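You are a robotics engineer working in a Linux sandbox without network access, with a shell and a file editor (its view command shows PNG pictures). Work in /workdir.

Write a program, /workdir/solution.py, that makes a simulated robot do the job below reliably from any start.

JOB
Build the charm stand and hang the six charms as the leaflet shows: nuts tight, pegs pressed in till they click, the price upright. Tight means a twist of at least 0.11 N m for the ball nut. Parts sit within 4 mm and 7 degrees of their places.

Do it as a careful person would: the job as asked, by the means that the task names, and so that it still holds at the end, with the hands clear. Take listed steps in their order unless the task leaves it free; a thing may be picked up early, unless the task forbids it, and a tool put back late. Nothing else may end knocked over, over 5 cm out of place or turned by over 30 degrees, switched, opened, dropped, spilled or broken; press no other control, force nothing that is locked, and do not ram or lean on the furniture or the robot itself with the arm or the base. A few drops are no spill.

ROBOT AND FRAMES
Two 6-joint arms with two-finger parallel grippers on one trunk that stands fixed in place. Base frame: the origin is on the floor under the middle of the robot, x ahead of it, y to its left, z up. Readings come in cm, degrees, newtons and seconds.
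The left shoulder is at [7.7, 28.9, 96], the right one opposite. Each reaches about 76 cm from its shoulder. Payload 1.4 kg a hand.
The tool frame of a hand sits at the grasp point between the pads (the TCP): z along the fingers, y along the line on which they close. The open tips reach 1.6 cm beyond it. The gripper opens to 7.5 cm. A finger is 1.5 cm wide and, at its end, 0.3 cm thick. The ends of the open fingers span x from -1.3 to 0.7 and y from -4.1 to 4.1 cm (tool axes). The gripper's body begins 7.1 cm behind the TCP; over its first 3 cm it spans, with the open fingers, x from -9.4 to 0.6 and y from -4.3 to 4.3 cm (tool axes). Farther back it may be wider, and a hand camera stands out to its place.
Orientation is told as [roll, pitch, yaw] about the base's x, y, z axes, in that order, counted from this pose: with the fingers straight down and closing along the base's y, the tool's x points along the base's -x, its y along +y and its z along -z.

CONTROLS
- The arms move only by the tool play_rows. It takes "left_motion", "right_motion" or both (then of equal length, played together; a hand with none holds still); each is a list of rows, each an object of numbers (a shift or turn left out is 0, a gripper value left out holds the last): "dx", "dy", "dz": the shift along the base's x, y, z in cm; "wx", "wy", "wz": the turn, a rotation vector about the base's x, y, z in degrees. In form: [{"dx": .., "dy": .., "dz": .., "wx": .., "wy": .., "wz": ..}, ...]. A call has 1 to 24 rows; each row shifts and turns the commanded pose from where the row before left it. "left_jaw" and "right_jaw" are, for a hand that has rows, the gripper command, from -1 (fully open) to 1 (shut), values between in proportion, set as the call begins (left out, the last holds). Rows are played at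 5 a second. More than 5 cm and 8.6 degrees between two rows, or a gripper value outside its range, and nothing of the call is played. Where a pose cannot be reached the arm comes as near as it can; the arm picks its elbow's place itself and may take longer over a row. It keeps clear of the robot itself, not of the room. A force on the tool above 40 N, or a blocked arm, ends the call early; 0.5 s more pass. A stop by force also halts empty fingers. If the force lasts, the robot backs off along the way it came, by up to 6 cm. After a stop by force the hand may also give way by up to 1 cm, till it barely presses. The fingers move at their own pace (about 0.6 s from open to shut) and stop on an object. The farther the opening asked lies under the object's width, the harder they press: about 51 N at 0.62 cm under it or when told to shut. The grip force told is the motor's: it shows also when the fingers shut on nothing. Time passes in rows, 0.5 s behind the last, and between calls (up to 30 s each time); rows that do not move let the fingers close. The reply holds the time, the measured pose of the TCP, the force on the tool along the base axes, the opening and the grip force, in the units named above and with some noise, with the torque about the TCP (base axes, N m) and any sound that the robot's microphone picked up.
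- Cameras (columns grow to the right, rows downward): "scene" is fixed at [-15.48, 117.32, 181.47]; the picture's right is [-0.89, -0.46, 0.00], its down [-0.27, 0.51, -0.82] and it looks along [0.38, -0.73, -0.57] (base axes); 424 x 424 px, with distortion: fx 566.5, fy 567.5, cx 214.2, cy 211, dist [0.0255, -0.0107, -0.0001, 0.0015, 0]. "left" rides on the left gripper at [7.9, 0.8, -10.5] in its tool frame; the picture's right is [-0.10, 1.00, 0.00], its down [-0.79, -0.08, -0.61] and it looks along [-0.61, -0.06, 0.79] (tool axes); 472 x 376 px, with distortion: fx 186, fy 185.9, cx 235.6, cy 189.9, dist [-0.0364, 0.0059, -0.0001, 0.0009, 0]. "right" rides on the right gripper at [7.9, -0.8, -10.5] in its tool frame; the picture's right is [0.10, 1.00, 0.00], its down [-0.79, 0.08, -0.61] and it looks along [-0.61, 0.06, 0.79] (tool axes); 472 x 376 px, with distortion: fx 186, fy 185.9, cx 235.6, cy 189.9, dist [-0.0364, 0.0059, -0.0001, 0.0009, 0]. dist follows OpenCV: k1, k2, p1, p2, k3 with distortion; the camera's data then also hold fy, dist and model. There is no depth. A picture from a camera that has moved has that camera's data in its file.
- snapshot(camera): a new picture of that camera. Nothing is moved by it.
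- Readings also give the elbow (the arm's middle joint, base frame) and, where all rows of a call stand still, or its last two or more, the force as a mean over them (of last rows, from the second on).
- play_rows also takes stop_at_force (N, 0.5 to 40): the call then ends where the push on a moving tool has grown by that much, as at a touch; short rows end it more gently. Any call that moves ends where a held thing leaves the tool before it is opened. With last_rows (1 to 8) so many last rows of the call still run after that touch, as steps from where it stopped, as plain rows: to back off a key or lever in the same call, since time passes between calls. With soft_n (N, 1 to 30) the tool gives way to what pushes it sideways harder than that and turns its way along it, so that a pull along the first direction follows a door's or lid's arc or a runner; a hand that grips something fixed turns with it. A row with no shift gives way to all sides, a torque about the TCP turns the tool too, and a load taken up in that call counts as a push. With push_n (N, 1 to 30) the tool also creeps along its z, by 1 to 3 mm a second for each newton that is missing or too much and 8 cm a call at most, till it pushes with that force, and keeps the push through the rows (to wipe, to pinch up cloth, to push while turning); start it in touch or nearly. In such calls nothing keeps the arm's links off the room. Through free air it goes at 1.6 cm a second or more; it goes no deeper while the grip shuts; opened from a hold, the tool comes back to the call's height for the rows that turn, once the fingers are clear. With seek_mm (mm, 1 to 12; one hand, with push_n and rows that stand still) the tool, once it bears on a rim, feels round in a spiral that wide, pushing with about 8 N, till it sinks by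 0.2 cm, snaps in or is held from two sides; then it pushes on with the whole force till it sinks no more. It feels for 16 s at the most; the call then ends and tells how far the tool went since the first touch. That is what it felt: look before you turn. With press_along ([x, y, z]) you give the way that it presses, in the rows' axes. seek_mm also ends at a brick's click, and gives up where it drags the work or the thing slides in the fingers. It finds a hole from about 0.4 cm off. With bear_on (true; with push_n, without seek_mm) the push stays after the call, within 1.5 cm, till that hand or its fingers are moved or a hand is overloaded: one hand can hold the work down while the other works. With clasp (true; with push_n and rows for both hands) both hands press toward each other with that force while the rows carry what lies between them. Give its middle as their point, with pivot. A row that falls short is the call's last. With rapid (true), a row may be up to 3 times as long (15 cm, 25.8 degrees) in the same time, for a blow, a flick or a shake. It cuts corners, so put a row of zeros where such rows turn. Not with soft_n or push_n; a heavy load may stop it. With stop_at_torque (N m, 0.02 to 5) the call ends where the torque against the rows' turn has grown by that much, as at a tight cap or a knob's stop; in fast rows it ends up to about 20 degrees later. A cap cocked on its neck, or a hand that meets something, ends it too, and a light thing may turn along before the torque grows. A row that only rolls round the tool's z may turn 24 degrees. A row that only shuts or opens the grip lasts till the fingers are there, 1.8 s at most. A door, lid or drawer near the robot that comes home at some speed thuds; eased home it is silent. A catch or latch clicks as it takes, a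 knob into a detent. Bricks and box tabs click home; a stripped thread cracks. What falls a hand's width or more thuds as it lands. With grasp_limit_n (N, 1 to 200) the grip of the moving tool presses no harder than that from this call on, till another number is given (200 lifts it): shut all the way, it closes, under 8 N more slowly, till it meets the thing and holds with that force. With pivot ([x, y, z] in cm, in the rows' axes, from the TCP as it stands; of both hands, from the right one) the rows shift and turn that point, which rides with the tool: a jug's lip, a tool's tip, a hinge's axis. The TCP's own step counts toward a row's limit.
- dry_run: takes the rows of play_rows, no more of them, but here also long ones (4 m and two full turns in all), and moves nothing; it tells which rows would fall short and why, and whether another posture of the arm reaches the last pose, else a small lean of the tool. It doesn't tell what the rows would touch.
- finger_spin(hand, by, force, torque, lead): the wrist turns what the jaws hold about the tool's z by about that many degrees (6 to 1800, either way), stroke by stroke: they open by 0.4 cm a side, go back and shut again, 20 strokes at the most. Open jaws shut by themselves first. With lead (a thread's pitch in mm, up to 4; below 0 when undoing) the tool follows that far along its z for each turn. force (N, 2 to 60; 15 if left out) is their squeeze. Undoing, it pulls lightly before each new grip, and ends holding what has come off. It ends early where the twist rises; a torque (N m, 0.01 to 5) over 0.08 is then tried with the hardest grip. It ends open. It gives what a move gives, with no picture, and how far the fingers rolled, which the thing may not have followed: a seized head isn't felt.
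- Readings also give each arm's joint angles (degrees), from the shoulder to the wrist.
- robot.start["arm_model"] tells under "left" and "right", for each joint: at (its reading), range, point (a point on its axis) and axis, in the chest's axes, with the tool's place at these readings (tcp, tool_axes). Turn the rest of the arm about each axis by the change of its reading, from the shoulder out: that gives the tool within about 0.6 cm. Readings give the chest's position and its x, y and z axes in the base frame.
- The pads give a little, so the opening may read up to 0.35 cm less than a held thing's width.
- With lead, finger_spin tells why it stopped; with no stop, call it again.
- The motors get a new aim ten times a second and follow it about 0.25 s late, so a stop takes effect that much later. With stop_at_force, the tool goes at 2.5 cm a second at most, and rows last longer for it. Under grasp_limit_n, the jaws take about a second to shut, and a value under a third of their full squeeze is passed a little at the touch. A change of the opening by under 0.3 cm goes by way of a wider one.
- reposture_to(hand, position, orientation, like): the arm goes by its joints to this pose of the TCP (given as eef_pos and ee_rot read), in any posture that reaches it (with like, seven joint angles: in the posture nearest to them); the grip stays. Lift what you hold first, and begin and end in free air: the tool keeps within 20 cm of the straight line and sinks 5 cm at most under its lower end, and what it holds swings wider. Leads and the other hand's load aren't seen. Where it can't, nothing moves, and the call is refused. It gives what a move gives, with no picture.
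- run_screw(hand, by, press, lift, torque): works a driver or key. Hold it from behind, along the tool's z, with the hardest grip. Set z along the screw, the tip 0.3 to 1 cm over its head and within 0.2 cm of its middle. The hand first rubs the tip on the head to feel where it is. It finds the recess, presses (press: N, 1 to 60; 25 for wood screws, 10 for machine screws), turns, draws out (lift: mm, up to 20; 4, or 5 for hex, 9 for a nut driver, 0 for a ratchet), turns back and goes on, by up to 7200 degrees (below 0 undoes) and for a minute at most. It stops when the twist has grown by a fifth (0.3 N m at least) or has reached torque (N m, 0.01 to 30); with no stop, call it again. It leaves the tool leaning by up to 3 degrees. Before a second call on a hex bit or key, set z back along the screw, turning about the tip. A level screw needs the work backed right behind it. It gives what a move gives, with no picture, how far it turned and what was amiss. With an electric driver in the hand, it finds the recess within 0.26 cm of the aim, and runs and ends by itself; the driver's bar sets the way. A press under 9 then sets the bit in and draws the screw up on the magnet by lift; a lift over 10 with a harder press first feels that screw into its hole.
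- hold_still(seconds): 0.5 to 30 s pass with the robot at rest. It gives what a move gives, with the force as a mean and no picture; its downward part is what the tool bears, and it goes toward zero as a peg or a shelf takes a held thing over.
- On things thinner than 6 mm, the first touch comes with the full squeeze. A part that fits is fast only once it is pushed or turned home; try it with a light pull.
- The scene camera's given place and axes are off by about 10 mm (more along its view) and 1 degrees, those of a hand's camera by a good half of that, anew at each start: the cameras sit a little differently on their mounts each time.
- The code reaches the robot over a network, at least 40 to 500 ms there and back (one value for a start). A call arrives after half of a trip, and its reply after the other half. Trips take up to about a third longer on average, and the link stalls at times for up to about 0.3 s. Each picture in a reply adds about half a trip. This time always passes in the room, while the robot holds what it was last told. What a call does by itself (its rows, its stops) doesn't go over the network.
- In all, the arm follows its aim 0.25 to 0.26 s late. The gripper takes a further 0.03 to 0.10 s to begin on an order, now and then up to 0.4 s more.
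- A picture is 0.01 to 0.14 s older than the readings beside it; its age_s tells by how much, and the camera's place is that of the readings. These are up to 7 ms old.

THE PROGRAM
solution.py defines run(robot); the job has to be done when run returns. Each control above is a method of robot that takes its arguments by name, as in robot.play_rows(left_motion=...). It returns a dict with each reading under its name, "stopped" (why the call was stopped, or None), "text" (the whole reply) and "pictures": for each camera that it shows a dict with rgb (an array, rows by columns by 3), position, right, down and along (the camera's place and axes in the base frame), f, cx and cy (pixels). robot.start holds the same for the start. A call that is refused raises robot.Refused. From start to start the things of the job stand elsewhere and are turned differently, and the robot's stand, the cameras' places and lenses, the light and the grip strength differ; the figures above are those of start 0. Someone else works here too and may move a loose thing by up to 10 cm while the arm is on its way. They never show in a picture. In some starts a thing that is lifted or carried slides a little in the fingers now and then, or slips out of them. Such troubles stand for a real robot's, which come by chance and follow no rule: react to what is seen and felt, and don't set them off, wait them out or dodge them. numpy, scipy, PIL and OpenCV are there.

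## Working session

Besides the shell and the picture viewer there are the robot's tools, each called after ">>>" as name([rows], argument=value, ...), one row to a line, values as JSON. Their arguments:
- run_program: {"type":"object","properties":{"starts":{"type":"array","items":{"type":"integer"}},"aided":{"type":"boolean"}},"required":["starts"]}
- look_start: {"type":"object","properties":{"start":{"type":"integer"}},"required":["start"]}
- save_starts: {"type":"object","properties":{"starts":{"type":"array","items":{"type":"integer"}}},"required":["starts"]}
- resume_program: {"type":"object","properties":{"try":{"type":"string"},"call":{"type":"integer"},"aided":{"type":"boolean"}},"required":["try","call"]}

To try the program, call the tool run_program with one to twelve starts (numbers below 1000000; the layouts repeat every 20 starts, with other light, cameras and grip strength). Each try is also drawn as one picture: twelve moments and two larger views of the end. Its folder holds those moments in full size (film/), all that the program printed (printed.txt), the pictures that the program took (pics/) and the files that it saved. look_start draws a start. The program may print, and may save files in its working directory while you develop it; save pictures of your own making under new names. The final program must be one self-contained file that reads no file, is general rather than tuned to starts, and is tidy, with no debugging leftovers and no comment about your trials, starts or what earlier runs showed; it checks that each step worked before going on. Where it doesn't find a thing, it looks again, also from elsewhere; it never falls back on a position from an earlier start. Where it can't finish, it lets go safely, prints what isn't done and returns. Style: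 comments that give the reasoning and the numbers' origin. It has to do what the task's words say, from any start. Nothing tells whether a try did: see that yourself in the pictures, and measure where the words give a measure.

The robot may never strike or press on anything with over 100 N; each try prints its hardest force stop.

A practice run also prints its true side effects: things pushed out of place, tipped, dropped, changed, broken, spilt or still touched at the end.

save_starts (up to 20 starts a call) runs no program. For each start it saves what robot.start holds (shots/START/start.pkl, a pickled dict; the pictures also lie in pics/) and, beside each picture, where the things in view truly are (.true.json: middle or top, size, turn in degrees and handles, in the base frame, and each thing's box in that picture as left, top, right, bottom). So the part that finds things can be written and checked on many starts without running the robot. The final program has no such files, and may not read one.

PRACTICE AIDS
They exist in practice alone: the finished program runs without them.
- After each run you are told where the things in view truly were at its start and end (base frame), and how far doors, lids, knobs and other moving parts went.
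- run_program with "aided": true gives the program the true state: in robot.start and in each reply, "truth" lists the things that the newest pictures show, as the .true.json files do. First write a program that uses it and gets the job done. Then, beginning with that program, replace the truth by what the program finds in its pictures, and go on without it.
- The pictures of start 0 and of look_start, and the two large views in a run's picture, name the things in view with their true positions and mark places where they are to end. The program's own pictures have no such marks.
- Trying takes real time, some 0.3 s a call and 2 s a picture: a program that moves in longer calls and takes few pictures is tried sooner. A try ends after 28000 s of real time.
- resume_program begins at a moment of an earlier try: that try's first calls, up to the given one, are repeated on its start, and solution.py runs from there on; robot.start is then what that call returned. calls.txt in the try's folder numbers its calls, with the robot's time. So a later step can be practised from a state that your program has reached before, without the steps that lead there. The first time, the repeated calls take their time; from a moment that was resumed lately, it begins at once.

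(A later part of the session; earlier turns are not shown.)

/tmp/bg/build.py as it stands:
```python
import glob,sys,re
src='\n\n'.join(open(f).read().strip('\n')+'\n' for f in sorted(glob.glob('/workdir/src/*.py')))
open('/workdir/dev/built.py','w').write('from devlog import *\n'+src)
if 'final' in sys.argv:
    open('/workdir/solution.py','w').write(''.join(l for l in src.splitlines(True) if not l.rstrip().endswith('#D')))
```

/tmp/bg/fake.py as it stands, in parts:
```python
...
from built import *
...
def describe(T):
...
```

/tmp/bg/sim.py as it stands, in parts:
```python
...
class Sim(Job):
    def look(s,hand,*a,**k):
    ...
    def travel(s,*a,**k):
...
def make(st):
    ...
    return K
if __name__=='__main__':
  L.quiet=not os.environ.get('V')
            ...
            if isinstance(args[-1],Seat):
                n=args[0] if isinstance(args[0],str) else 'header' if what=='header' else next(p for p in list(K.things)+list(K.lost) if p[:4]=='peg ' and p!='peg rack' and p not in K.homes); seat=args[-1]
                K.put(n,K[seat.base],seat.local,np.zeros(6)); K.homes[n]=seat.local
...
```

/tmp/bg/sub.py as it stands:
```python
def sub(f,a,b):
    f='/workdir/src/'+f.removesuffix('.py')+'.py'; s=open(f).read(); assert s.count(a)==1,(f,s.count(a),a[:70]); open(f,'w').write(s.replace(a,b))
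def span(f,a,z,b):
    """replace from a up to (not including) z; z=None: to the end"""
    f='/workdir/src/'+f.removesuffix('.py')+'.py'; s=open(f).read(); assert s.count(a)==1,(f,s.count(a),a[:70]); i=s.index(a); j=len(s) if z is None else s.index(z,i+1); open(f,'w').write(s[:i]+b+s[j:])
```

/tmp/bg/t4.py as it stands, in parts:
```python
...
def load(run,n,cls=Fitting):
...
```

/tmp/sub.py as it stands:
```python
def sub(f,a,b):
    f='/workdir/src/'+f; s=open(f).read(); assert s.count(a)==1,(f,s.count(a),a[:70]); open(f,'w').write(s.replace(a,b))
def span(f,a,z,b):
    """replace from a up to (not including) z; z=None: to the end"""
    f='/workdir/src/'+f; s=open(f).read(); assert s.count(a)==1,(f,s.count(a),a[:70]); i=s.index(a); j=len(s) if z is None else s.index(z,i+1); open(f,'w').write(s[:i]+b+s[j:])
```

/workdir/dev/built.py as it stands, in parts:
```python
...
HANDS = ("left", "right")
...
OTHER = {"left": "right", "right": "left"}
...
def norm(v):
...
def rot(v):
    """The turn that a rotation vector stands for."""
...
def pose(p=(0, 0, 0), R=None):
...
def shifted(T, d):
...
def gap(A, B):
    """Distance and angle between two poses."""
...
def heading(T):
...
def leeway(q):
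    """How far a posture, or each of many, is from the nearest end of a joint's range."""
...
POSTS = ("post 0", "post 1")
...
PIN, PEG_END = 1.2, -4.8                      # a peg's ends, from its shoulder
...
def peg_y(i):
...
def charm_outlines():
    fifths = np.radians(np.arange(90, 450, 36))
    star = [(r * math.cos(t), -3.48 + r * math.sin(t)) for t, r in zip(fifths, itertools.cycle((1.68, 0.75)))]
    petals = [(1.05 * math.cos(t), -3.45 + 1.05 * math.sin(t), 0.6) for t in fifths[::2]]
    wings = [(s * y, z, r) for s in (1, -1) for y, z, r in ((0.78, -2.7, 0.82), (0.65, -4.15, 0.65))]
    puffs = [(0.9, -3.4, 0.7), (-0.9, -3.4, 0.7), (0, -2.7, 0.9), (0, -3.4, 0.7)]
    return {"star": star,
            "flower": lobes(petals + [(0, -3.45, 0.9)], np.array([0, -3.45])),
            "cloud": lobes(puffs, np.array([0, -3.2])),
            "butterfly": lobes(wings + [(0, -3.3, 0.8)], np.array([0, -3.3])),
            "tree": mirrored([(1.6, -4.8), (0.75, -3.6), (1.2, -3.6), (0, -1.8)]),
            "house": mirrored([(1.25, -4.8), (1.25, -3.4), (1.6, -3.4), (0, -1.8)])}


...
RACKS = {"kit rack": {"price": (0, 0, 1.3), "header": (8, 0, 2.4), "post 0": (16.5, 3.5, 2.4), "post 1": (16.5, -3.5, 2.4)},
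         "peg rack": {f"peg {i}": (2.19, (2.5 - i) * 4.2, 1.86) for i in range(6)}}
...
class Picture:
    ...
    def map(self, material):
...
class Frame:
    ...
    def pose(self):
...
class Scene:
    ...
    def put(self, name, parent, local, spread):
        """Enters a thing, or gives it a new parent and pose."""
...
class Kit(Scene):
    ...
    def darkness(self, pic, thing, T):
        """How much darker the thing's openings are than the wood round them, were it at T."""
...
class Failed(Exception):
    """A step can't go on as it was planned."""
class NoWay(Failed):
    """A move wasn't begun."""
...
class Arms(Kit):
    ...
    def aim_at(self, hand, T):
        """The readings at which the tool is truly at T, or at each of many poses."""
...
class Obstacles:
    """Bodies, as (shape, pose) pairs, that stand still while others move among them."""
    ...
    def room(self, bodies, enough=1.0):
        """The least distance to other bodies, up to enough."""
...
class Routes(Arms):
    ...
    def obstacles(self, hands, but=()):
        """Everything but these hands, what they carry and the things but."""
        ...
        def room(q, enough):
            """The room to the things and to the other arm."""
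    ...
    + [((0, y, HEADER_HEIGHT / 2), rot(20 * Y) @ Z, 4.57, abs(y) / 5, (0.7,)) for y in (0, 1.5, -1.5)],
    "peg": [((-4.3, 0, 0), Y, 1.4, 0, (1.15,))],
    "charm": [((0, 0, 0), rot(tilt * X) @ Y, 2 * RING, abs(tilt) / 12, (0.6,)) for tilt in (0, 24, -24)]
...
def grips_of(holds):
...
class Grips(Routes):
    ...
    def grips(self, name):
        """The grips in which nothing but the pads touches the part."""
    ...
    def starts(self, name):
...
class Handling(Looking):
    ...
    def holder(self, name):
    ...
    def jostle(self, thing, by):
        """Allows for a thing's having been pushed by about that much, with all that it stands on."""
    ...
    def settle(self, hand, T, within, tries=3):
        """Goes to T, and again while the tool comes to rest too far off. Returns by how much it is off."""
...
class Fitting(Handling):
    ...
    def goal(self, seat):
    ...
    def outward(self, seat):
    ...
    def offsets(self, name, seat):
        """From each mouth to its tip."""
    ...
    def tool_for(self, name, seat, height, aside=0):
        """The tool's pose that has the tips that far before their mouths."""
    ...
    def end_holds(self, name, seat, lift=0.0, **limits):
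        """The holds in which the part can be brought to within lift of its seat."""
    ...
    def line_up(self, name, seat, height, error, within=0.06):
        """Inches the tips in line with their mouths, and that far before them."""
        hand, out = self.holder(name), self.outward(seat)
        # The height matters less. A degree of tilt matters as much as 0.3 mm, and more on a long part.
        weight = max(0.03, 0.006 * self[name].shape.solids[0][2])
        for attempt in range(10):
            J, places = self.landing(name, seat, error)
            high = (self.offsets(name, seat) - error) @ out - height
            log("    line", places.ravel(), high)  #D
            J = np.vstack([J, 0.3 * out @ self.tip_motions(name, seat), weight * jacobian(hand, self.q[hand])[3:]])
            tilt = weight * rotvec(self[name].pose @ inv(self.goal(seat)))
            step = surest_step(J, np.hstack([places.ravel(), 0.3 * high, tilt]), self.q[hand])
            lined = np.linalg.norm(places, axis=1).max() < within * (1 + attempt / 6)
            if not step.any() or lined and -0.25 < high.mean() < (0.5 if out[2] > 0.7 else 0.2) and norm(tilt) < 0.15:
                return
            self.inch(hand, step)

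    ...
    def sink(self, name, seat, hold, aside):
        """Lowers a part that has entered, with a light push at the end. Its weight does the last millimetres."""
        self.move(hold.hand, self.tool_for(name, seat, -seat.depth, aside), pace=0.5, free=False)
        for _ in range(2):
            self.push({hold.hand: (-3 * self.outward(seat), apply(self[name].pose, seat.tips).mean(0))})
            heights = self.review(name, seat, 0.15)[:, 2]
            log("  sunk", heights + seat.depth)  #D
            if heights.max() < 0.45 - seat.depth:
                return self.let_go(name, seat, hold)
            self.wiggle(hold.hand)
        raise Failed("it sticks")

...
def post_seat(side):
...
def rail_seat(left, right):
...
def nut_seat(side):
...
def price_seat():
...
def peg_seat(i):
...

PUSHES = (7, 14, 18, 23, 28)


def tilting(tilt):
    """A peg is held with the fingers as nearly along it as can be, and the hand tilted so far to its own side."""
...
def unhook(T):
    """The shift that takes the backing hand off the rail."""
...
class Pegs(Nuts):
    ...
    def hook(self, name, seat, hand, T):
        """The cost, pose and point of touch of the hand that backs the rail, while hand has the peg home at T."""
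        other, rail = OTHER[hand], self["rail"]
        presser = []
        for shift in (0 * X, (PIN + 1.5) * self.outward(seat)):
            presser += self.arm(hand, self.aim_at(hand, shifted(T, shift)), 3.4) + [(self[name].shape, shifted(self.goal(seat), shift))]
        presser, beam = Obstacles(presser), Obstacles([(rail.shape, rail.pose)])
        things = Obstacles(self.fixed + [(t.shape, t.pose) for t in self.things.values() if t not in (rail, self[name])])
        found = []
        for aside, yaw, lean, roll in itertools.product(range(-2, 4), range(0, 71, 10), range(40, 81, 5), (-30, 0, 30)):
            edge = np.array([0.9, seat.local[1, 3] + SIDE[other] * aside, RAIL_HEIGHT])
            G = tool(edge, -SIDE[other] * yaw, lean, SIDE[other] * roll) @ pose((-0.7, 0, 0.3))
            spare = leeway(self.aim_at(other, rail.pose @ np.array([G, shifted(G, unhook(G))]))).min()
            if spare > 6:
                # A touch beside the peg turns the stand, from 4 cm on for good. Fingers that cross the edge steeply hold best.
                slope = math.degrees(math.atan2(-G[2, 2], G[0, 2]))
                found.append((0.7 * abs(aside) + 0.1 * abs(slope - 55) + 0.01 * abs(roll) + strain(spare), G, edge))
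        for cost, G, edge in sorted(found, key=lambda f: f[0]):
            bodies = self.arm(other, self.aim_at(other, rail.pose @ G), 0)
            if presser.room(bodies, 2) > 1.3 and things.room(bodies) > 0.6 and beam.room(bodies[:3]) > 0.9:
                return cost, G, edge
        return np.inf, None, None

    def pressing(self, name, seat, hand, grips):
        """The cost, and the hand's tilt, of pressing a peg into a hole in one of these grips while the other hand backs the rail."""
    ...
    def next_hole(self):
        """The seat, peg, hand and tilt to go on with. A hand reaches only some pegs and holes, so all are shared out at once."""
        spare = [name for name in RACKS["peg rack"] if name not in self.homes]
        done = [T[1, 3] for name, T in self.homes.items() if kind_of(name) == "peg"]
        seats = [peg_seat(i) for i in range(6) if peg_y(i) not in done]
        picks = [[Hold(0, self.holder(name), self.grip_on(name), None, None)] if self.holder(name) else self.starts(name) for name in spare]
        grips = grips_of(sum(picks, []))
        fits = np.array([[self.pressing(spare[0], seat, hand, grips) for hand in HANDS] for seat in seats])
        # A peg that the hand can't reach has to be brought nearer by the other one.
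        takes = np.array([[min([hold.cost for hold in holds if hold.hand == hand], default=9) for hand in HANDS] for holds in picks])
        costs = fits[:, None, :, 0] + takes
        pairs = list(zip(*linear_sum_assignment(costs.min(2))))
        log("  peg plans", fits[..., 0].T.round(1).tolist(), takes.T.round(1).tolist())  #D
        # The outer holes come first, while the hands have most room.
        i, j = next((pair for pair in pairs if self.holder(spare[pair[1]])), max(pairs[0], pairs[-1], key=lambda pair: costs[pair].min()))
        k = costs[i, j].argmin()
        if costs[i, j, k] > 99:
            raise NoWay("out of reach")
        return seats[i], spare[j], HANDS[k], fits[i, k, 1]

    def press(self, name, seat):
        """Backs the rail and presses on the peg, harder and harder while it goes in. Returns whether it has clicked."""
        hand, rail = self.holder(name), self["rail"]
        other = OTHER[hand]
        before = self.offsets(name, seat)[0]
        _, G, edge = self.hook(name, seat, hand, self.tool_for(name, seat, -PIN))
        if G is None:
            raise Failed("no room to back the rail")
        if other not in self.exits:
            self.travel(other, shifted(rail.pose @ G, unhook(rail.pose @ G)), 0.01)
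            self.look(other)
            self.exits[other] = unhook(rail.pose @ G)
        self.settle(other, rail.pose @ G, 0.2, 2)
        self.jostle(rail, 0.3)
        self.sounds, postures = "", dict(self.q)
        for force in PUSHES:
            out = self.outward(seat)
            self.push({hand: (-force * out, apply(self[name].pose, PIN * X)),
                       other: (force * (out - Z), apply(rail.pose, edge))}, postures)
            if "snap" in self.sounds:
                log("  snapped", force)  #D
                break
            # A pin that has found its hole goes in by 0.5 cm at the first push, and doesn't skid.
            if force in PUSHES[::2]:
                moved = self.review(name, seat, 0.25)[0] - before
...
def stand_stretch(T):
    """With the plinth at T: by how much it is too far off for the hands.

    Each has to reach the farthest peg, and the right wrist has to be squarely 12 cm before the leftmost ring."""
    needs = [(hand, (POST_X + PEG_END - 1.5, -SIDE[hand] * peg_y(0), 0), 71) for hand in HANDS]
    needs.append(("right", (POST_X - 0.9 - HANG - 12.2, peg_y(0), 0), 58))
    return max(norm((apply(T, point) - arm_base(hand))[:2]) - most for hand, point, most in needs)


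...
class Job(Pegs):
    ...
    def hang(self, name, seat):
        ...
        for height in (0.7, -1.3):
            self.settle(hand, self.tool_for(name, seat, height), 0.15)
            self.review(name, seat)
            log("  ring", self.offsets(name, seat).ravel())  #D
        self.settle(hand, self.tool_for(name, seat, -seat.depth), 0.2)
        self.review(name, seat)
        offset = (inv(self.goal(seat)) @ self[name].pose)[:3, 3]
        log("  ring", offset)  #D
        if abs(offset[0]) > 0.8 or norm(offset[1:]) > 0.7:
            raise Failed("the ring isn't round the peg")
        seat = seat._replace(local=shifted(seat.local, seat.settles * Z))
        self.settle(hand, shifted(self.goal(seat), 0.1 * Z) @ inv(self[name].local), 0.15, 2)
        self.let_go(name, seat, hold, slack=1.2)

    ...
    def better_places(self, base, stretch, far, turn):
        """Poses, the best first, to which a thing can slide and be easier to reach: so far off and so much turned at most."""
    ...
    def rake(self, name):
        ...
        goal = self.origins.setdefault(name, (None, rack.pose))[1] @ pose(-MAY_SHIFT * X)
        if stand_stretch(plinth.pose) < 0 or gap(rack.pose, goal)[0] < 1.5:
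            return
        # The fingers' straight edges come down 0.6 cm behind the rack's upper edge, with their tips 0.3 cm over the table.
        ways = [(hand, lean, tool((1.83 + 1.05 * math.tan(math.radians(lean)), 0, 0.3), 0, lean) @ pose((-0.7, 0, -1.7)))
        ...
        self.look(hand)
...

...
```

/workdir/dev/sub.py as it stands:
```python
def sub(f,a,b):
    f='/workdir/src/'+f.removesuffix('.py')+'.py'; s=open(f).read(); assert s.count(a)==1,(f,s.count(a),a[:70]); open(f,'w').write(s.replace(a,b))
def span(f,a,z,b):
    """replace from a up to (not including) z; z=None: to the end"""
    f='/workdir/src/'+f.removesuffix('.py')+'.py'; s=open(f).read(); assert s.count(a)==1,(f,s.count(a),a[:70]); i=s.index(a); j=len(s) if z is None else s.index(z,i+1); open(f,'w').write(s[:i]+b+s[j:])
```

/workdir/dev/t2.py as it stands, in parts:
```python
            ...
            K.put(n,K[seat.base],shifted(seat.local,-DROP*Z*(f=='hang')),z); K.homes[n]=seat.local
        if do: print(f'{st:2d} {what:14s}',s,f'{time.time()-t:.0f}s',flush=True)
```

```bash
cd /workdir && cat dev/lg.py dev/ov.py; grep -E "^\[(106[89]|107[0-9]|108[0-9]|117[0-8])\|" runs/043_start116/log.txt | cut -c1-150
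```

```text
"""lg.py run from to [regex-to-drop] : log lines between two call numbers"""
import sys,re
run,a,b=sys.argv[1],int(sys.argv[2]),int(sys.argv[3]); drop=sys.argv[4] if len(sys.argv)>4 else r'  line |strayed|lined'
for l in open(f'/workdir/runs/{run}/log.txt'):
    m=re.match(r'\[(\d+)\|\d+\] *(.*)',l)
    if m and a<=int(m[1])<=b and not re.search(drop,l): print(m[1],re.sub(r'  +',' ',m[2])[:int(sys.argv[5]) if len(sys.argv)>5 else 150])
"""ov.py run cols scale n[:x0,y0,x1,y1] ... -> v/a.png"""
import sys,cv2,numpy as np,glob
run,cols,sc=sys.argv[1],int(sys.argv[2]),float(sys.argv[3]); ims=[]; crop=None
for a in sys.argv[4:]:
    n,*c=a.split(':'); r=run
    if '/' in n: r,n=n.split('/')
    im=cv2.imread(f'/workdir/runs/{r}/o/{n}.jpg')
    if c: crop=list(map(int,c[0].split(','))) if c[0] else None
    if crop: im=im[crop[1]:crop[3],crop[0]:crop[2]]
    im=cv2.resize(im,None,fx=sc,fy=sc,interpolation=cv2.INTER_AREA if sc<1 else cv2.INTER_CUBIC); cv2.putText(im,n,(4,16),0,.55,(0,255,255),2); ims.append(im)
H=max(i.shape[0] for i in ims); W=max(i.shape[1] for i in ims); ims=[np.pad(i,((0,H-i.shape[0]),(0,W-i.shape[1]),(0,0))) for i in ims]
ims+=[0*ims[0]]*(-len(ims)%cols); cv2.imwrite('/workdir/v/a.png',np.vstack([np.hstack(ims[i:i+cols]) for i in range(0,len(ims),cols)]))
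[1069|1983] LOOK 299 right peg3:0.52/23 rail:0.56/115 nut0:0.50/10 flower:0.81/58
[1069|1983]   watch 0.08 0.05 [ 13.45 -20.49  -0.13]
[1071|1989] LOOK 300 left peg1:0.23/22 peg5:0.11/9 star:0.49/35 flower:0.65/34
[1074|1992] LOOK 301 left post1:0.54/35 peg1:0.23/22 peg5:0.22/9 star:0.49/35 flower:0.53/30
[1075|1992] LOOK 302 right peg3:0.48/27 peg4:0.43/21 rail:0.50/105 nut0:0.50/12 flower:0.86/58
[1075|1992]   ring [-0.66 -0.32 -0.14]
[1078|1995]    surprise plinth 9.51 14.23 4.01
[1078|1995] LOOK 303 left peg1:0.20/20 peg5:0.29/7 rail:0.47/57 star:0.24/34 flower:0.84/32
[1079|1995] LOOK 304 right peg1:0.30/23 peg3:0.55/31 peg4:0.50/8 rail:0.49/100 nut1:0.58/19 flower:0.82/56
[1079|1995]   ring [ 0.86  0.03 -0.09]
[1081|1997] LOOK 305 left peg1:0.26/23 peg2:0.33/12 peg3:0.57/7 peg5:0.18/11 rail:0.46/57 nut0:0.53/17 star:0.29/35 flower:0.88/32 butterfly:0.56/9
[1082|1997] LOOK 306 right peg1:0.56/27 peg5:0.42/19 rail:0.49/101 nut0:0.52/23 star:0.29/56 flower:0.80/56
[1082|1997]   ring [-0.23 -0.08  0.04]
[1088|2004] LOOK 307 left peg1:0.22/23 peg2:0.27/11 peg5:0.17/12 rail:0.48/64 star:0.39/36
[1089|2004] LOOK 308 right peg1:0.48/21 peg3:0.52/27 peg4:0.40/20 peg5:0.59/17 rail:0.51/111 nut0:0.53/19 star:0.40/48
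[1089|2004] PLACED flower 80 0.81 [ 0.08  0.05 -0.11] [ 0.78 -0.11  0.26] [(61.8, 6.9, 86.9, -69.0, 2)] [(64.5, 0.5, 74.9, -70.0, 0)]
[1089|2004] DONE flower 75 s cpu 170
[1089|2004] CHECKPOINT flower call 1089
[1089|2004] STEP cloud
[1089|2004]   askew 0.0
[1089|2004] PLAN cloud right 0.3 [-0.51  0.    0.32] [ 0.77  0.   -0.64] NoneType []
[1170|2112] LOOK 340 left peg0:0.38/13 peg1:0.55/49 cloud:0.56/32 tree:0.42/31 house:0.53/17
[1171|2112] LOOK 341 right peg0:0.38/13 peg2:0.57/23 peg3:0.50/18 peg4:0.56/16 peg5:0.34/29 star:0.47/49 tree:0.86/56
[1171|2112]   ring [-0.76 -0.16 -0.13]
[1174|2115] LOOK 342 left peg1:0.59/49 cloud:0.53/34 butterfly:0.53/36 tree:0.76/29 house:0.53/17
[1175|2115] LOOK 343 right peg0:0.33/12 peg2:0.58/26 peg5:0.44/34 star:0.45/56 tree:0.88/56
[1175|2115]   ring [1.35 0.42 0.09]
[1178|2119] LOOK 344 left butterfly:0.58/36 tree:0.79/24 house:0.53/17
```

```bash
cd /workdir && python3 dev/ov.py 043_start116 3 0.55 301 302 303 304 305 306 340 342 343
```

```text
(no output)
```

View /workdir/v/a.png

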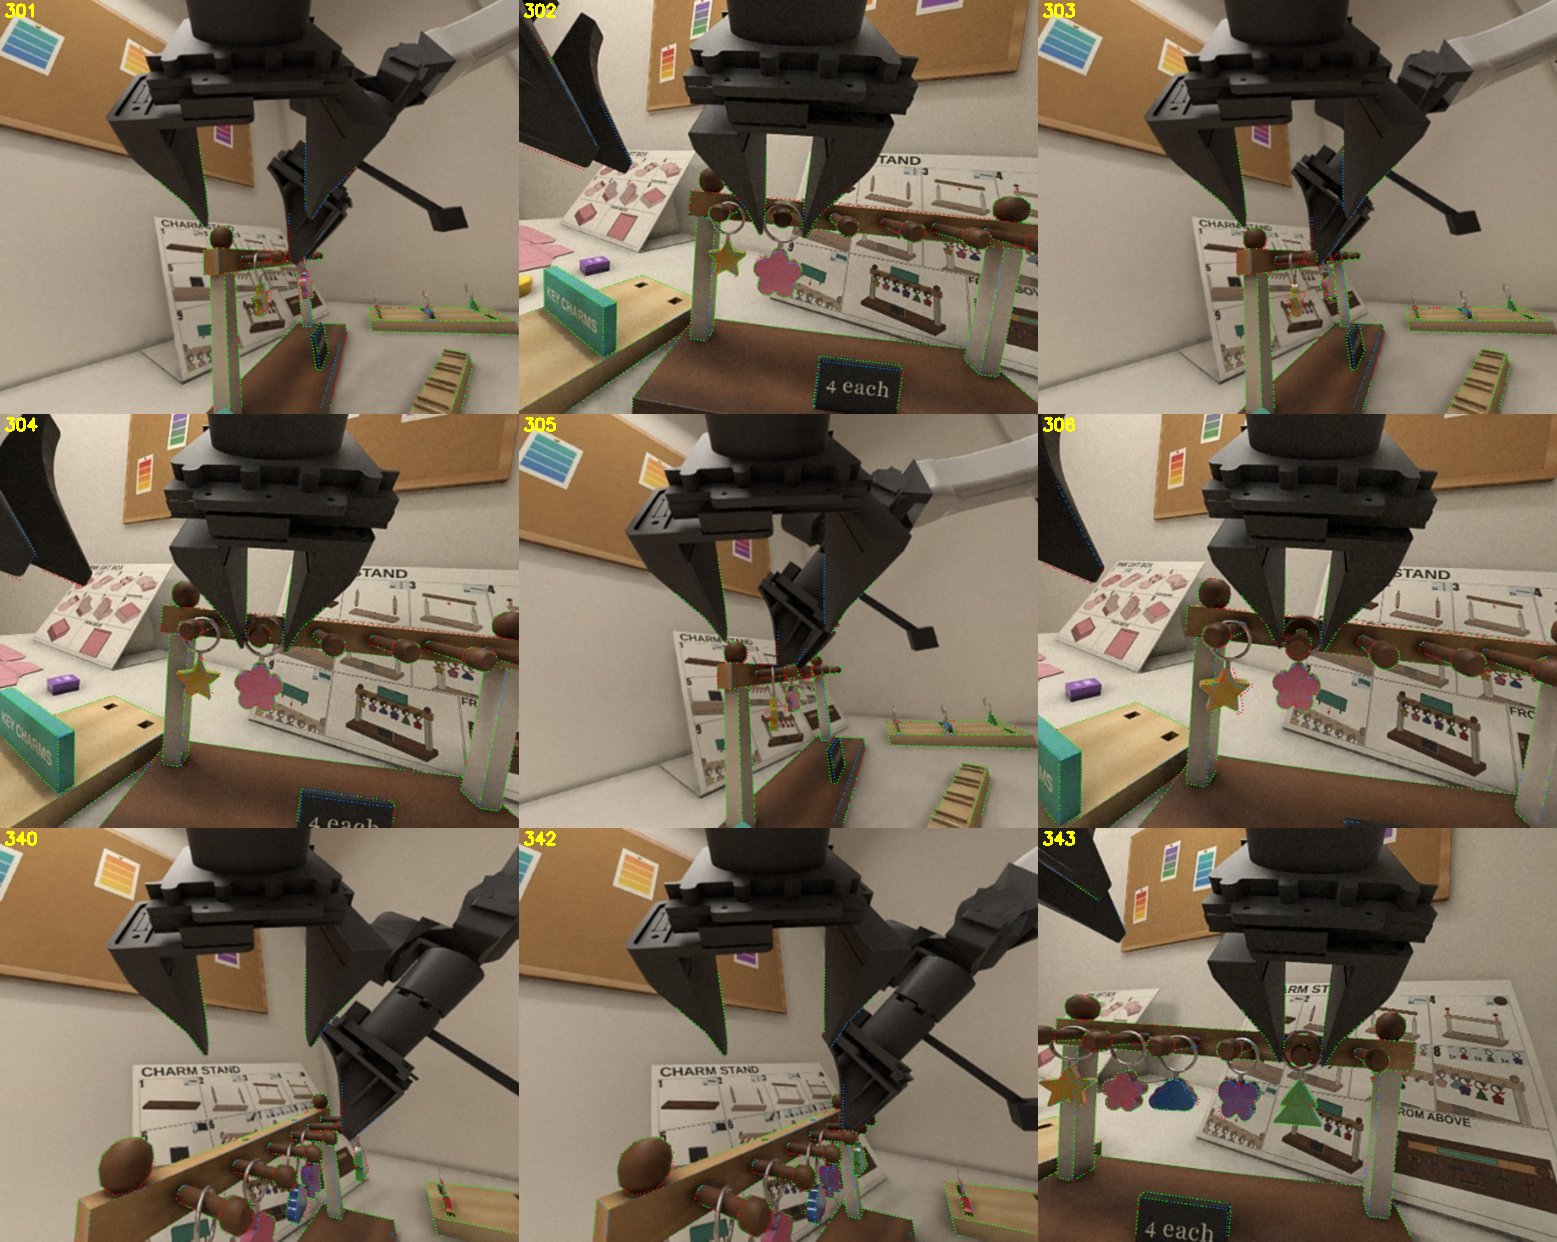

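```bash
cd /workdir && cat > /tmp/e1.py <<'EOF'
import sys; sys.path.insert(0,'/workdir/dev')
from sub import *
# 1
sub('85_pegs','range(40, 81, 5)','range(40, 76, 5)')
sub('90_job','peg_y(0), 0), 71)','peg_y(0), 0), 69.5)')
sub('90_job','peg_y(0), 0), 58))','peg_y(0), 0), 56.5))')
sub('90_job','''        if stand_stretch(plinth.pose) < 0 or gap(rack.pose, goal)[0] < 1.5:
            return
''','''        if stand_stretch(plinth.pose) < 0.5 or gap(rack.pose, goal)[0] < 1.5:
            return
        here, rack.local = rack.local, goal
        too_near = not all(self.starts(peg) for peg in RACKS[name])
        rack.local = here
        if too_near:
            return
''')
# 2
sub('60_grips','''"peg": [((-4.3, 0, 0), Y, 1.4, 0, (1.15,))],''','''"peg": [((x, 0, 0), Y, 1.4, cost, (1.15,)) for x, cost in ((-4.3, 0), (-4.65, 1))],''')
sub('85_pegs','''        if costs[i, j, k] > 99:
            raise NoWay("out of reach")
''','''        if costs[i, j, k] > 99:
            raise NoWay("out of reach")
        if takes[j, k] == RELAY:  # a peg that has gone leaves a nearer groove free for this one
            j = takes[:, k].argmin()
''')
sub('85_pegs','default=9)','default=RELAY)')
sub('85_pegs','PUSHES = (7, 14, 18, 23, 28)\n','PUSHES = (7, 14, 18, 23, 28)\nRELAY = 9  # what it costs, against the strain of a hold, if the other hand has to bring a peg nearer\n')
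# 3
span('85_pegs','    def press(self, name, seat):','        self.jostle(rail, 0.3)\n        self.sounds','''    def press(self, name, seat, G, edge):
        """Backs the rail and presses on the peg, harder and harder while it goes in. Returns whether it has clicked."""
        hand, rail = self.holder(name), self["rail"]
        other = OTHER[hand]
        before = self.offsets(name, seat)[0]
        self.settle(other, rail.pose @ G, 0.2, 2)
''')
sub('85_pegs','''        hand, out = self.holder(name), self.outward(seat)
        other = OTHER[hand]
''','''        hand, out, rail = self.holder(name), self.outward(seat), self["rail"]
        other = OTHER[hand]
        _, G, edge = self.hook(name, seat, hand, self.tool_for(name, seat, -PIN))
        if G is None:
            raise Failed("no room to back the rail")
''')
sub('85_pegs','''        for _ in range(2):
            if self.press(name, seat):
                return np.array([True]), offsets
''','''        self.travel(other, shifted(rail.pose @ G, unhook(rail.pose @ G)), 0.01)
        self.look(other)
        self.exits[other] = unhook(rail.pose @ G)
        for _ in range(2):
            with contextlib.suppress(NoWay):
                if self.press(name, seat, G, edge):
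                    return np.array([True]), offsets
''')
# 5
span('30_parts','    fifths = np.radians','    wings =','''    def round_middle(angle, radius):
        return radius * math.cos(math.radians(angle)), radius * math.sin(math.radians(angle)) - 3.45

    fifths = range(90, 450, 72)
    star = [round_middle(tip + angle, radius) for tip in fifths for angle, radius in ((-3, 1.62), (3, 1.62), (36, 0.82))]
    petals = [(*round_middle(tip, 1.05), 0.6) for tip in fifths]
''')
sub('30_parts','puffs = [(0.9, -3.4, 0.7), (-0.9, -3.4, 0.7), (0, -2.7, 0.9), (0, -3.4, 0.7)]','puffs = [(y, -3.35, 0.68) for y in (-0.87, -0.45, 0, 0.45, 0.87)] + [(0, -2.65, 0.87)]')
sub('30_parts','[(1.25, -4.8), (1.25, -3.4), (1.6, -3.4), (0, -1.8)]','[(1.2, -4.72), (1.2, -3.3), (1.56, -3.3), (0, -1.8)]')
# 6a
sub('90_job','if abs(offset[0]) > 0.8 or norm(offset[1:]) > 0.7:','if (np.abs(offset + [0, 0, 0.25]) > [0.8, 0.7, 0.95]).any():')
EOF
python3 /tmp/e1.py && python3 dev/build.py && cat > dev/t24.py <<'EOF'
"""planning only: where the stand ends and what the presses cost"""
from sim import *
L.quiet=True
def draw(K):
    P=K['plinth']
    if stand_stretch(P.pose)<0: return
    g=next(K.better_places(P,stand_stretch,12,12),None)
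    if g is not None: P.local=g
def built_stand(st,rake=1):
    K=make(st); P=K['plinth']
    if st==5: P.local=P.local@pose(R=rot([0,0,180]))
    out=[f'{stand_stretch(P.pose):.1f}']
    def fit(n,s): K.put(n,K[s.base],s.local,np.zeros(6)); K.homes[n]=s.local
    fit('post 0',post_seat(1)); draw(K); out.append(f'{stand_stretch(P.pose):.1f}'); fit('post 1',post_seat(-1)); fit('rail',rail_seat(*POSTS)); fit('nut 0',nut_seat(1)); fit('nut 1',nut_seat(-1))
    draw(K); out.append(f'{stand_stretch(P.pose):.1f}')
    if rake and stand_stretch(P.pose)>0.5:
        R=K['peg rack']; here=R.local; R.local=here@pose(-4.1*X)
        if all(K.starts(n) for n in RACKS['peg rack']): draw(K); out.append(f'R {stand_stretch(P.pose):.1f}')
        else: R.local=here; out.append('noR')
    fit('price',price_seat()); out.append(f'{P.pose[:2,3].round()} {heading(P.pose):.0f}')
    return K,out
if __name__=='__main__':
  for st in map(int,sys.argv[2:]):
    K,out=built_stand(st,int(sys.argv[1])); t=time.time()
    picks=[K.starts(n) for n in RACKS['peg rack']]; grips=grips_of(sum(picks,[]))
    out.append('picks '+' '.join(''.join(f'{h[0]}{min(x.cost for x in p if x.hand==h):.0f}' for h in HANDS if any(x.hand==h for x in p)) or '-' for p in picks))
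    if not os.environ.get('FAST'):
      for hand in HANDS:
        row=[]
        for i in range(6):
            s=peg_seat(i); c,tilt=K.pressing('peg 0',s,hand,grips)
            if c>90: row.append('--'); continue
            e=K.end_holds('peg 0',s,hands=[hand],grips=grips,dislike=tilting(tilt))[0]; T=K.goal(s)@e.turn@e.grip.pose; _,G,edge=K.hook('peg 0',s,hand,T)
            row.append(f'{c:.0f}a{abs(edge[1]-peg_y(i)):.0f}s{math.degrees(math.atan2(-G[2,2],G[0,2])):.0f}e{K.aim_at(hand,T)[2]:.0f}')
        out.append(hand[0]+': '+' '.join(row))
    print(st,*out,f'{time.time()-t:.0f}s',flush=True)
EOF
(FAST=1 NOBUILD=1 python3 dev/t24.py 1 0 1 2 3 4 5 6 7 8 9 & FAST=1 NOBUILD=1 python3 dev/t24.py 1 10 11 12 13 14 15 16 17 18 19; wait) | sort -n
```

```text
0 3.8 -2.4 -2.4 [58. -7.] -5 picks l2r2 l2r2 l2r2 l2r2 l2r2 l3r2 2s
1 -4.4 -4.4 -4.4 [55. -4.] 0 picks l2r2 l2r2 l3r2 l3r3 l3r3 l3r3 3s
2 -1.8 -1.8 -1.8 [59. -5.] 0 picks l2r2 l2r2 l2r2 l2r2 l2r2 l3r2 2s
3 2.8 -3.0 -3.0 [58. -1.] 12 picks l2r2 l2r2 l2r2 l2r2 l3r2 l3r2 2s
4 8.2 2.1 2.1 noR [ 42. -36.] -64 picks l3r2 l3r3 l3r3 l3r3 l7r3 - 3s
5 2.3 -1.7 -1.7 [54. -9.] 5 picks l2r2 l2r2 l2r2 l2r2 l3r3 l3r3 3s
6 -3.2 -3.2 -3.2 [56. -6.] 2 picks l2r2 l2r2 l2r2 l3r2 l3r3 l3r3 4s
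7 2.2 -3.0 -3.0 [57. -6.] -3 picks l2r2 l2r2 l2r2 l2r2 l3r3 l3r3 3s
8 2.5 -2.9 -2.9 [54. -2.] -2 picks l3r3 l2r2 l2r2 l2r2 l2r2 l2r2 3s
9 5.4 -2.2 -2.2 [59. -2.] 8 picks l2r2 l2r2 l2r2 l3r2 l3r2 l3r3 3s
10 5.2 1.9 1.9 R -0.6 [ 56. -15.] -21 picks l3r2 l3r3 l3r3 l3r3 l3r3 l3r3 3s
11 0.8 -0.7 -0.7 [61. -4.] 2 picks l2r3 l2r3 l2r2 l2r2 l2r2 l2r2 2s
12 4.1 -0.5 -0.5 [60. -2.] 3 picks l2r2 l2r2 l2r2 l2r2 l2r2 l3r2 2s
13 -1.5 -1.5 -1.5 [ 56. -10.] -6 picks l2r2 l2r2 l3r3 l3r3 l3r3 l3r3 4s
14 -4.5 -4.5 -4.5 [56. -5.] 1 picks l3r2 l3r3 l3r3 l3r3 l3r3 l3r3 4s
15 10.9 7.7 7.7 R 3.9 [ 61. -14.] -11 picks l2r2 l2r2 l3r2 l3r2 l3r3 l5r3 3s
16 1.3 -1.2 -1.2 [60. -2.] 6 picks l2r2 l2r2 l2r2 l2r2 l2r2 l2r2 3s
17 -1.1 -1.1 -1.1 [54. -9.] 9 picks l2r2 l2r2 l2r2 l3r3 l3r3 l3r3 3s
18 6.5 1.8 1.8 R -1.2 [60. -4.] 3 picks l2r2 l2r2 l3r2 l3r2 l3r2 l3r3 3s
19 4.5 -3.1 -3.1 [57. -2.] 7 picks l3r3 l2r2 l2r2 l2r2 l2r2 l2r2 4s
```

```bash
cd /workdir && cat dev/t13.py | head -30; cat > /tmp/t.py <<'EOF'
import sys; sys.path.insert(0,'/workdir/dev')
from t24 import *
K,out=built_stand(4); print(out)
for n in RACKS['peg rack']: print(n,K[n].pose[:3,3],heading(K[n].pose))
print(K['peg rack'].pose[:3,3],K['kit rack'].pose[:3,3],K['charm rack'].pose[:3,3])
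n='peg 5'; T=K[n].pose
G=K.grips(n); turns=SYMMETRY['peg']
poses=(T@turns)[None]@np.array([g.pose for g in G])[:,None]
O=K.obstacles(HANDS,[K[n]])
for h in HANDS:
    q=K.aim_at(h,poses); sp=np.minimum(leeway(q),leeway(K.aim_at(h,pose(LIFT)@poses)))
    res=[]
    for i,j in zip(*np.nonzero(sp>0)):
        r=O.room(K.arm(h,q[i,j],3.4))
        if r>-0.3: res.append((round(sp[i,j]),round(r,2),describe(poses[i,j]),q[i,j].round(), round(Obstacles(K.fixed).room(K.arm(h,q[i,j],3.4)),2)))
    for r in sorted(res,key=lambda r:-r[0])[:8]: print(h,r)
EOF
NOBUILD=1 python3 /tmp/t.py
```

```text
from t12 import *
import glob
def culprit(K,hand,q,width):
    B=K.arm(hand,q,width); load=[(t.shape,B[2][1]@inv(K.tools[hand].pose)@t.pose) for t in K.load(hand)]
    named={f'fixed{i}':[b] for i,b in enumerate(K.fixed)}; named.update({n:[(t.shape,t.pose)] for n,t in K.things.items() if not t.under(K.tools[hand])}); named['other']=K.arm(OTHER[hand],K.q[OTHER[hand]],K.width[OTHER[hand]])
    r=[(round(float(Obstacles(o).room([b],3)),2),n,'fore wrist palm f0 f1 load load'.split()[i]) for n,o in named.items() for i,b in enumerate(B+load)]
    return sorted(r)[:3]
if __name__=='__main__':
  for f in sorted(glob.glob('/tmp/sim_*_0.pkl'),key=os.path.getmtime)[-22:]:
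    f=f[9:-4]; st=int(f.split('_')[0]); K,ex=ld(f,st)
    if ex is None: continue
    hand,goal,width=ex; t=time.time()
    try: K.route(hand,goal,width); continue
    except NoWay: pass
    print(f,hand,'%.0fs'%(time.time()-t),'q',K.q[hand].round(),'goal',goal.round(),'w',round(width,1),'\n   start',culprit(K,hand,K.q[hand],width),'\n   goal',culprit(K,hand,goal,width))
['8.2', '2.1', '2.1', 'noR', '[ 42. -36.] -64']
peg 0 [ 40.34 -18.96  75.86] -39.0
peg 1 [ 37.69 -22.23  75.86] -39.0
peg 2 [ 35.05 -25.49  75.86] -39.0
peg 3 [ 32.41 -28.76  75.86] -39.0
peg 4 [ 29.77 -32.02  75.86] -39.0
peg 5 [ 27.12 -35.28  75.86] -39.0
[ 32.03 -25.75  74.  ] [51.1 -9.9 74. ] [ 24.15 -60.52  74.  ]
left (23, np.float64(-0.18), 'y-106 l62 r-79', array([62., 78., 54., -8., 53., 55.]), np.float64(0.01))
left (23, np.float64(-0.18), 'y-106 l62 r-79', array([62., 78., 54., -8., 53., 55.]), np.float64(0.01))
left (23, np.float64(-0.18), 'y-106 l62 r-79', array([62., 77., 56., -9., 53., 55.]), np.float64(-0.1))
left (23, np.float64(-0.18), 'y-106 l62 r-79', array([62., 77., 56., -9., 53., 55.]), np.float64(-0.1))
right (36, np.float64(0.01), 'y-129 l30 r-90', array([  3.,  31., 129.,  42., 112.,  42.]), np.float64(0.58))
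right (36, np.float64(0.01), 'y-129 l30 r-90', array([  3.,  31., 129.,  42., 112.,  42.]), np.float64(0.58))
right (35, np.float64(0.09), 'y-129 l30 r-90', array([  4.,  30., 130.,  42., 111.,  43.]), np.float64(0.58))
right (35, np.float64(-0.12), 'y141 l20 r-180', array([-19.,  31., 130.,  40.,  83.,  15.]), 1.0)
right (35, np.float64(-0.12), 'y141 l20 r-180', array([-19.,  31., 130.,  40.,  83.,  15.]), 1.0)
right (35, np.float64(0.09), 'y-129 l30 r-90', array([  4.,  30., 130.,  42., 111.,  43.]), np.float64(0.58))
right (34, np.float64(-0.08), 'y-163 l18 r-123', array([ -8.,  28., 131.,  39.,  97.,  29.]), np.float64(0.9))
right (34, np.float64(-0.08), 'y-163 l18 r-123', array([ -8.,  28., 131.,  39.,  97.,  29.]), np.float64(0.9))
```

```bash
cd /workdir && grep -H -E "held thing left|slipped out" runs/0[34]*/log.txt | grep FAILED | cut -c1-190; for r in 109 111 112 115 118; do echo == $r; grep -E "FAILED|GAVE" runs/043_start$r/log.txt | cut -c1-150 | awk 'NR<=3 || /GAVE/'; done
```

```text
runs/033_start23/log.txt:[618|850] FAILED hang ('star',) stopped in row 21 (right hand): the held thing left the tool; the commanded pose is now the measured one ^^^^^^^^^^^^^^^^^^^^^^^^^^^^
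runs/038_start73/log.txt:[21|34] FAILED install ('post 0',) stopped in row 12 (left hand): the held thing left the tool; the commanded pose is now the measured one install>hover>bring>travel
runs/043_start109/log.txt:[861|1570] FAILED hang ('cloud',) stopped in row 10 (right hand): the held thing left the tool; the commanded pose is now the measured one hang>hover>bring>travel>g
== 109
[342|790] FAILED start_nut ('nut 1',) no way to hold it start_nut>fetch>chain_of
[352|808] FAILED start_nut ('nut 1',) no way to hold it start_nut>fetch>chain_of
[360|816] FAILED start_nut ('nut 1',) no way to hold it start_nut>fetch>chain_of
[384|844] GAVE UP right nut on Failed('no way to hold it')
[424|880] GAVE UP right nut tight Failed('out of reach')
[936|1714] GAVE UP cloud Failed('the cloud is lost')
== 111
[842|1712] FAILED press_peg (2,) out of reach press_peg>enter>poke>press>settle>move>straight
[1307|2397] FAILED press_peg (3,) it doesn't go in press_peg>enter
[1334|2447] FAILED press_peg (3,) out of reach press_peg>enter>poke>press>settle>move>straight
== 112
[692|1512] FAILED press_peg (1,) no room to back the rail press_peg>enter>poke>press
[760|1626] FAILED draw_near ('plinth',) stopped in row 13 (left hand): the arm was blocked (hand on something outside); the commanded pose is now the 
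[777|1656] FAILED draw_near ('plinth',) the fingers missed it draw_near>grab
[855|1808] GAVE UP peg 2 Failed('no way to hold it')
[955|1987] GAVE UP peg 4 Failed('no way to hold it')
[1046|2136] GAVE UP peg 6 Failed('no way to hold it')
== 115
[626|1370] FAILED press_peg (1,) no way to hold it press_peg>fetch>chain_of
[675|1455] FAILED press_peg (2,) no way to hold it press_peg>fetch>chain_of
[685|1474] FAILED press_peg (2,) no way to hold it press_peg>fetch>chain_of
[713|1506] GAVE UP peg 2 Failed('no way to hold it')
[748|1548] GAVE UP peg 3 Failed('no way to hold it')
[783|1590] GAVE UP peg 4 Failed('no way to hold it')
== 118
[168|279] FAILED start_nut ('nut 1',) it has been moved start_nut>fetch>pick>reach_in>check
[724|1422] FAILED press_peg (3,) no way to hold it press_peg>fetch>chain_of
[733|1437] FAILED press_peg (3,) no way to hold it press_peg>fetch>chain_of
[761|1466] GAVE UP peg 3 Failed('no way to hold it')
[970|1744] GAVE UP peg 6 Failed('no way to hold it')
[1167|2028] GAVE UP butterfly Failed('the butterfly is lost')
```

```bash
cd /workdir && python3 dev/ov.py 043_start109 2 0.8 279 280 281 282
```

```text
(no output)
```

View /workdir/v/a.png

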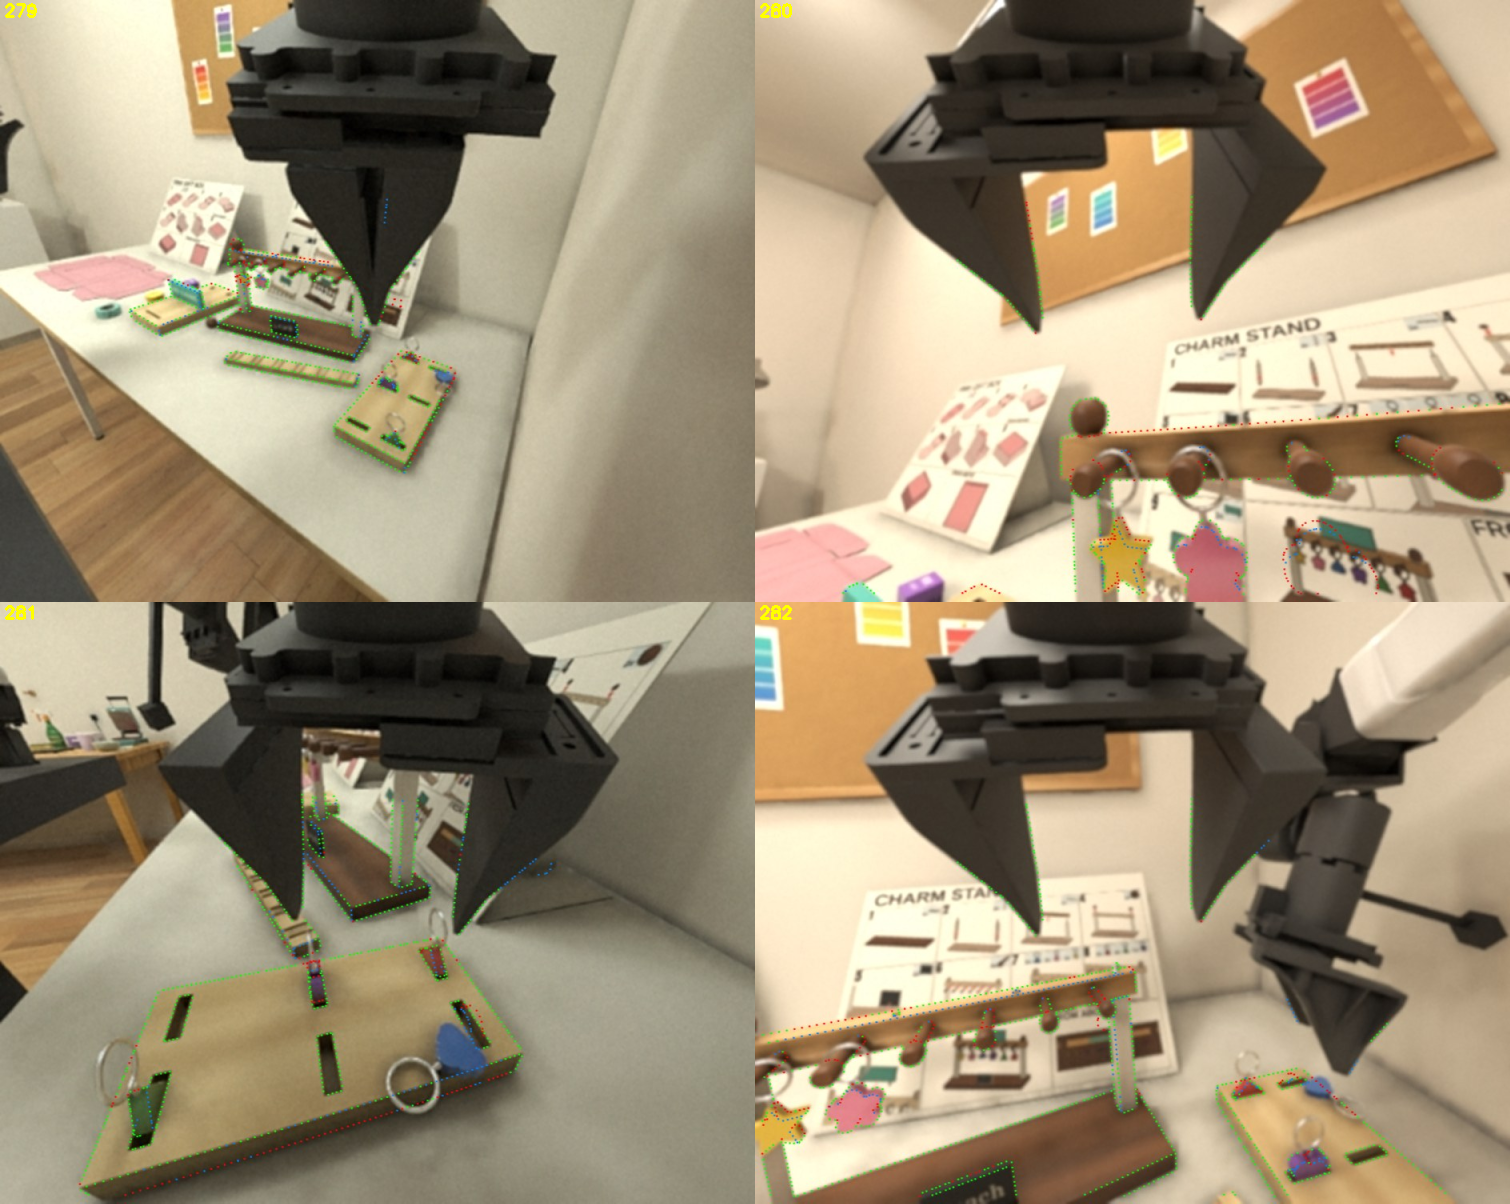

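```bash
cd /workdir && ls -d runs/*_start5 runs/*_start25 runs/*_start45 runs/*_start65 runs/*_start85 2>/dev/null | while read d; do echo $d $(ls $d/o/*.pkl 2>/dev/null | wc -l) $(grep -c survey $d/log.txt); done; for d in runs/0[34]*; do [ -f $d/o/1.pkl ] && echo -n "$(basename $d):$(grep -c '\] survey' $d/log.txt) "; done; du -sh runs; df -h . | tail -1
```

```text
runs/008_start5 0 0
runs/037_start45 0 6
038_start60:4 038_start61:4 038_start62:4 038_start63:4 038_start66:4 038_start67:4 038_start69:10 038_start71:4 038_start72:4 038_start73:4 038_start76:16 038_start79:4 039_start80:4 039_start81:4 039_start83:4 039_start86:4 039_start87:4 039_start89:4 039_start90:18 039_start91:4 039_start92:4 039_start93:4 039_start96:8 039_start99:4 043_start100:4 043_start101:4 043_start103:4 043_start107:4 043_start109:6 043_start111:4 043_start112:4 043_start113:4 043_start114:13 043_start115:4 043_start116:8 043_start118:4 11G	runs
/dev/vda        252G   14G   68G  17% /
```

```bash
cd /workdir && cat > /tmp/t.py <<'EOF'
import sys; sys.path.insert(0,'/workdir/dev')
from t4 import *
import glob,re
F=pose(R=rot(180*Z))
for d in sorted(glob.glob('/workdir/runs/0[34][389]_*')):
    run=d.split('/')[-1]
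    if not os.path.exists(d+'/o/1.pkl'): continue
    n=min(6,sum('] survey' in l for l in open(d+'/log.txt'))); out=[]
    if not n: continue
    for i in range(1,n+1):
        try: K,p,t=load(run,i,Job)
        except Exception as e: out.append('x'); continue
        if 'plinth' not in K.things: out.append('-'); continue
        K.fit(p,list(K.things.values())); P=K['plinth']
        out.append(f'{K.darkness(p,P,P.pose):.1f}/{K.darkness(p,P,P.pose@F):.1f}')
    print(run,*out)
EOF
python3 /tmp/t.py 2>&1 | tail -40
```

```text
038_start60 4.2/0.4 6.0/0.4 8.5/0.1 7.4/0.4
038_start61 7.6/0.3 8.9/0.1 7.3/0.0 9.2/-0.0
038_start62 7.0/0.5 4.8/0.8 7.3/0.5 9.1/0.0
038_start63 3.4/1.1 6.7/0.5 7.2/0.2 7.1/0.5
038_start66 8.8/0.0 7.4/0.1 7.8/0.1 9.3/-0.2
038_start67 5.3/0.3 7.0/0.4 9.2/0.1 8.4/0.4
038_start69 2.9/0.3 3.4/0.3 5.3/-0.1 5.4/0.0 5.3/0.1 9.1/-0.2
038_start71 6.5/0.5 4.0/0.6 5.3/0.6 9.0/0.1
038_start72 5.9/0.6 6.6/0.5 7.3/0.1 8.2/0.1
038_start73 7.4/0.4 5.3/0.5 8.6/0.3 8.9/-0.3
038_start76 7.0/1.1 7.9/0.3 7.3/0.1 9.0/0.1 9.1/-0.0 9.3/-0.1
038_start79 4.1/-0.1 7.4/0.1 7.3/-0.1 5.5/0.3
039_start80 6.3/0.3 7.1/0.3 9.2/0.1 9.1/0.2
039_start81 8.0/0.3 8.1/0.2 7.3/0.1 9.1/-0.2
039_start83 3.9/0.7 8.3/0.4 7.3/0.2 6.1/0.7
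039_start86 8.3/0.1 8.8/0.1 7.7/0.0 9.2/-0.1
039_start87 4.6/0.8 9.0/0.2 9.3/-0.1 8.2/0.3
039_start89 6.6/-0.1 8.0/-0.0 7.3/-0.1 8.3/-0.2
039_start90 2.2/1.6 7.6/0.1 9.1/0.0 6.1/0.5 9.1/0.4 7.2/-0.3
039_start91 3.3/0.9 7.8/0.2 7.8/0.1 6.1/0.5
039_start92 4.6/0.7 6.0/0.7 7.2/0.2 6.7/0.5
039_start93 4.0/0.7 6.4/0.3 9.0/-0.0 6.4/0.1
039_start96 6.5/0.3 8.0/0.4 7.3/0.2 9.1/0.1 9.1/0.2 9.3/-0.1
039_start99 5.4/0.0 7.2/-0.1 7.3/0.0 7.8/0.2
043_start100 3.3/0.4 5.2/0.5 8.1/0.2 5.4/0.4
043_start101 6.7/0.4 8.1/0.2 7.3/0.0 9.1/0.0
043_start103 6.0/0.4 6.2/0.3 7.1/0.1 8.1/0.0
043_start107 3.1/0.6 8.9/0.1 9.3/-0.0 6.7/0.6
043_start109 3.2/0.3 4.6/0.2 6.8/-0.2 4.9/0.1 7.1/-0.1 9.2/-0.1
043_start111 3.7/0.5 7.7/0.2 8.3/0.0 6.5/0.5
043_start112 7.2/0.5 8.1/0.2 7.4/0.1 8.8/0.2
043_start113 7.4/0.5 8.7/0.2 9.3/-0.0 8.2/-0.2
043_start114 7.7/0.1 6.6/0.4 7.2/0.1 9.2/-0.2 8.7/0.3 9.3/-0.3
043_start115 5.5/-0.2 2.3/0.1 4.8/0.3 9.0/-0.1
043_start116 7.1/0.8 8.4/-0.1 7.3/0.1 9.1/0.3 9.2/-0.0 9.3/-0.2
043_start118 4.2/1.0 6.2/0.3 8.4/-0.1 8.0/0.1
```

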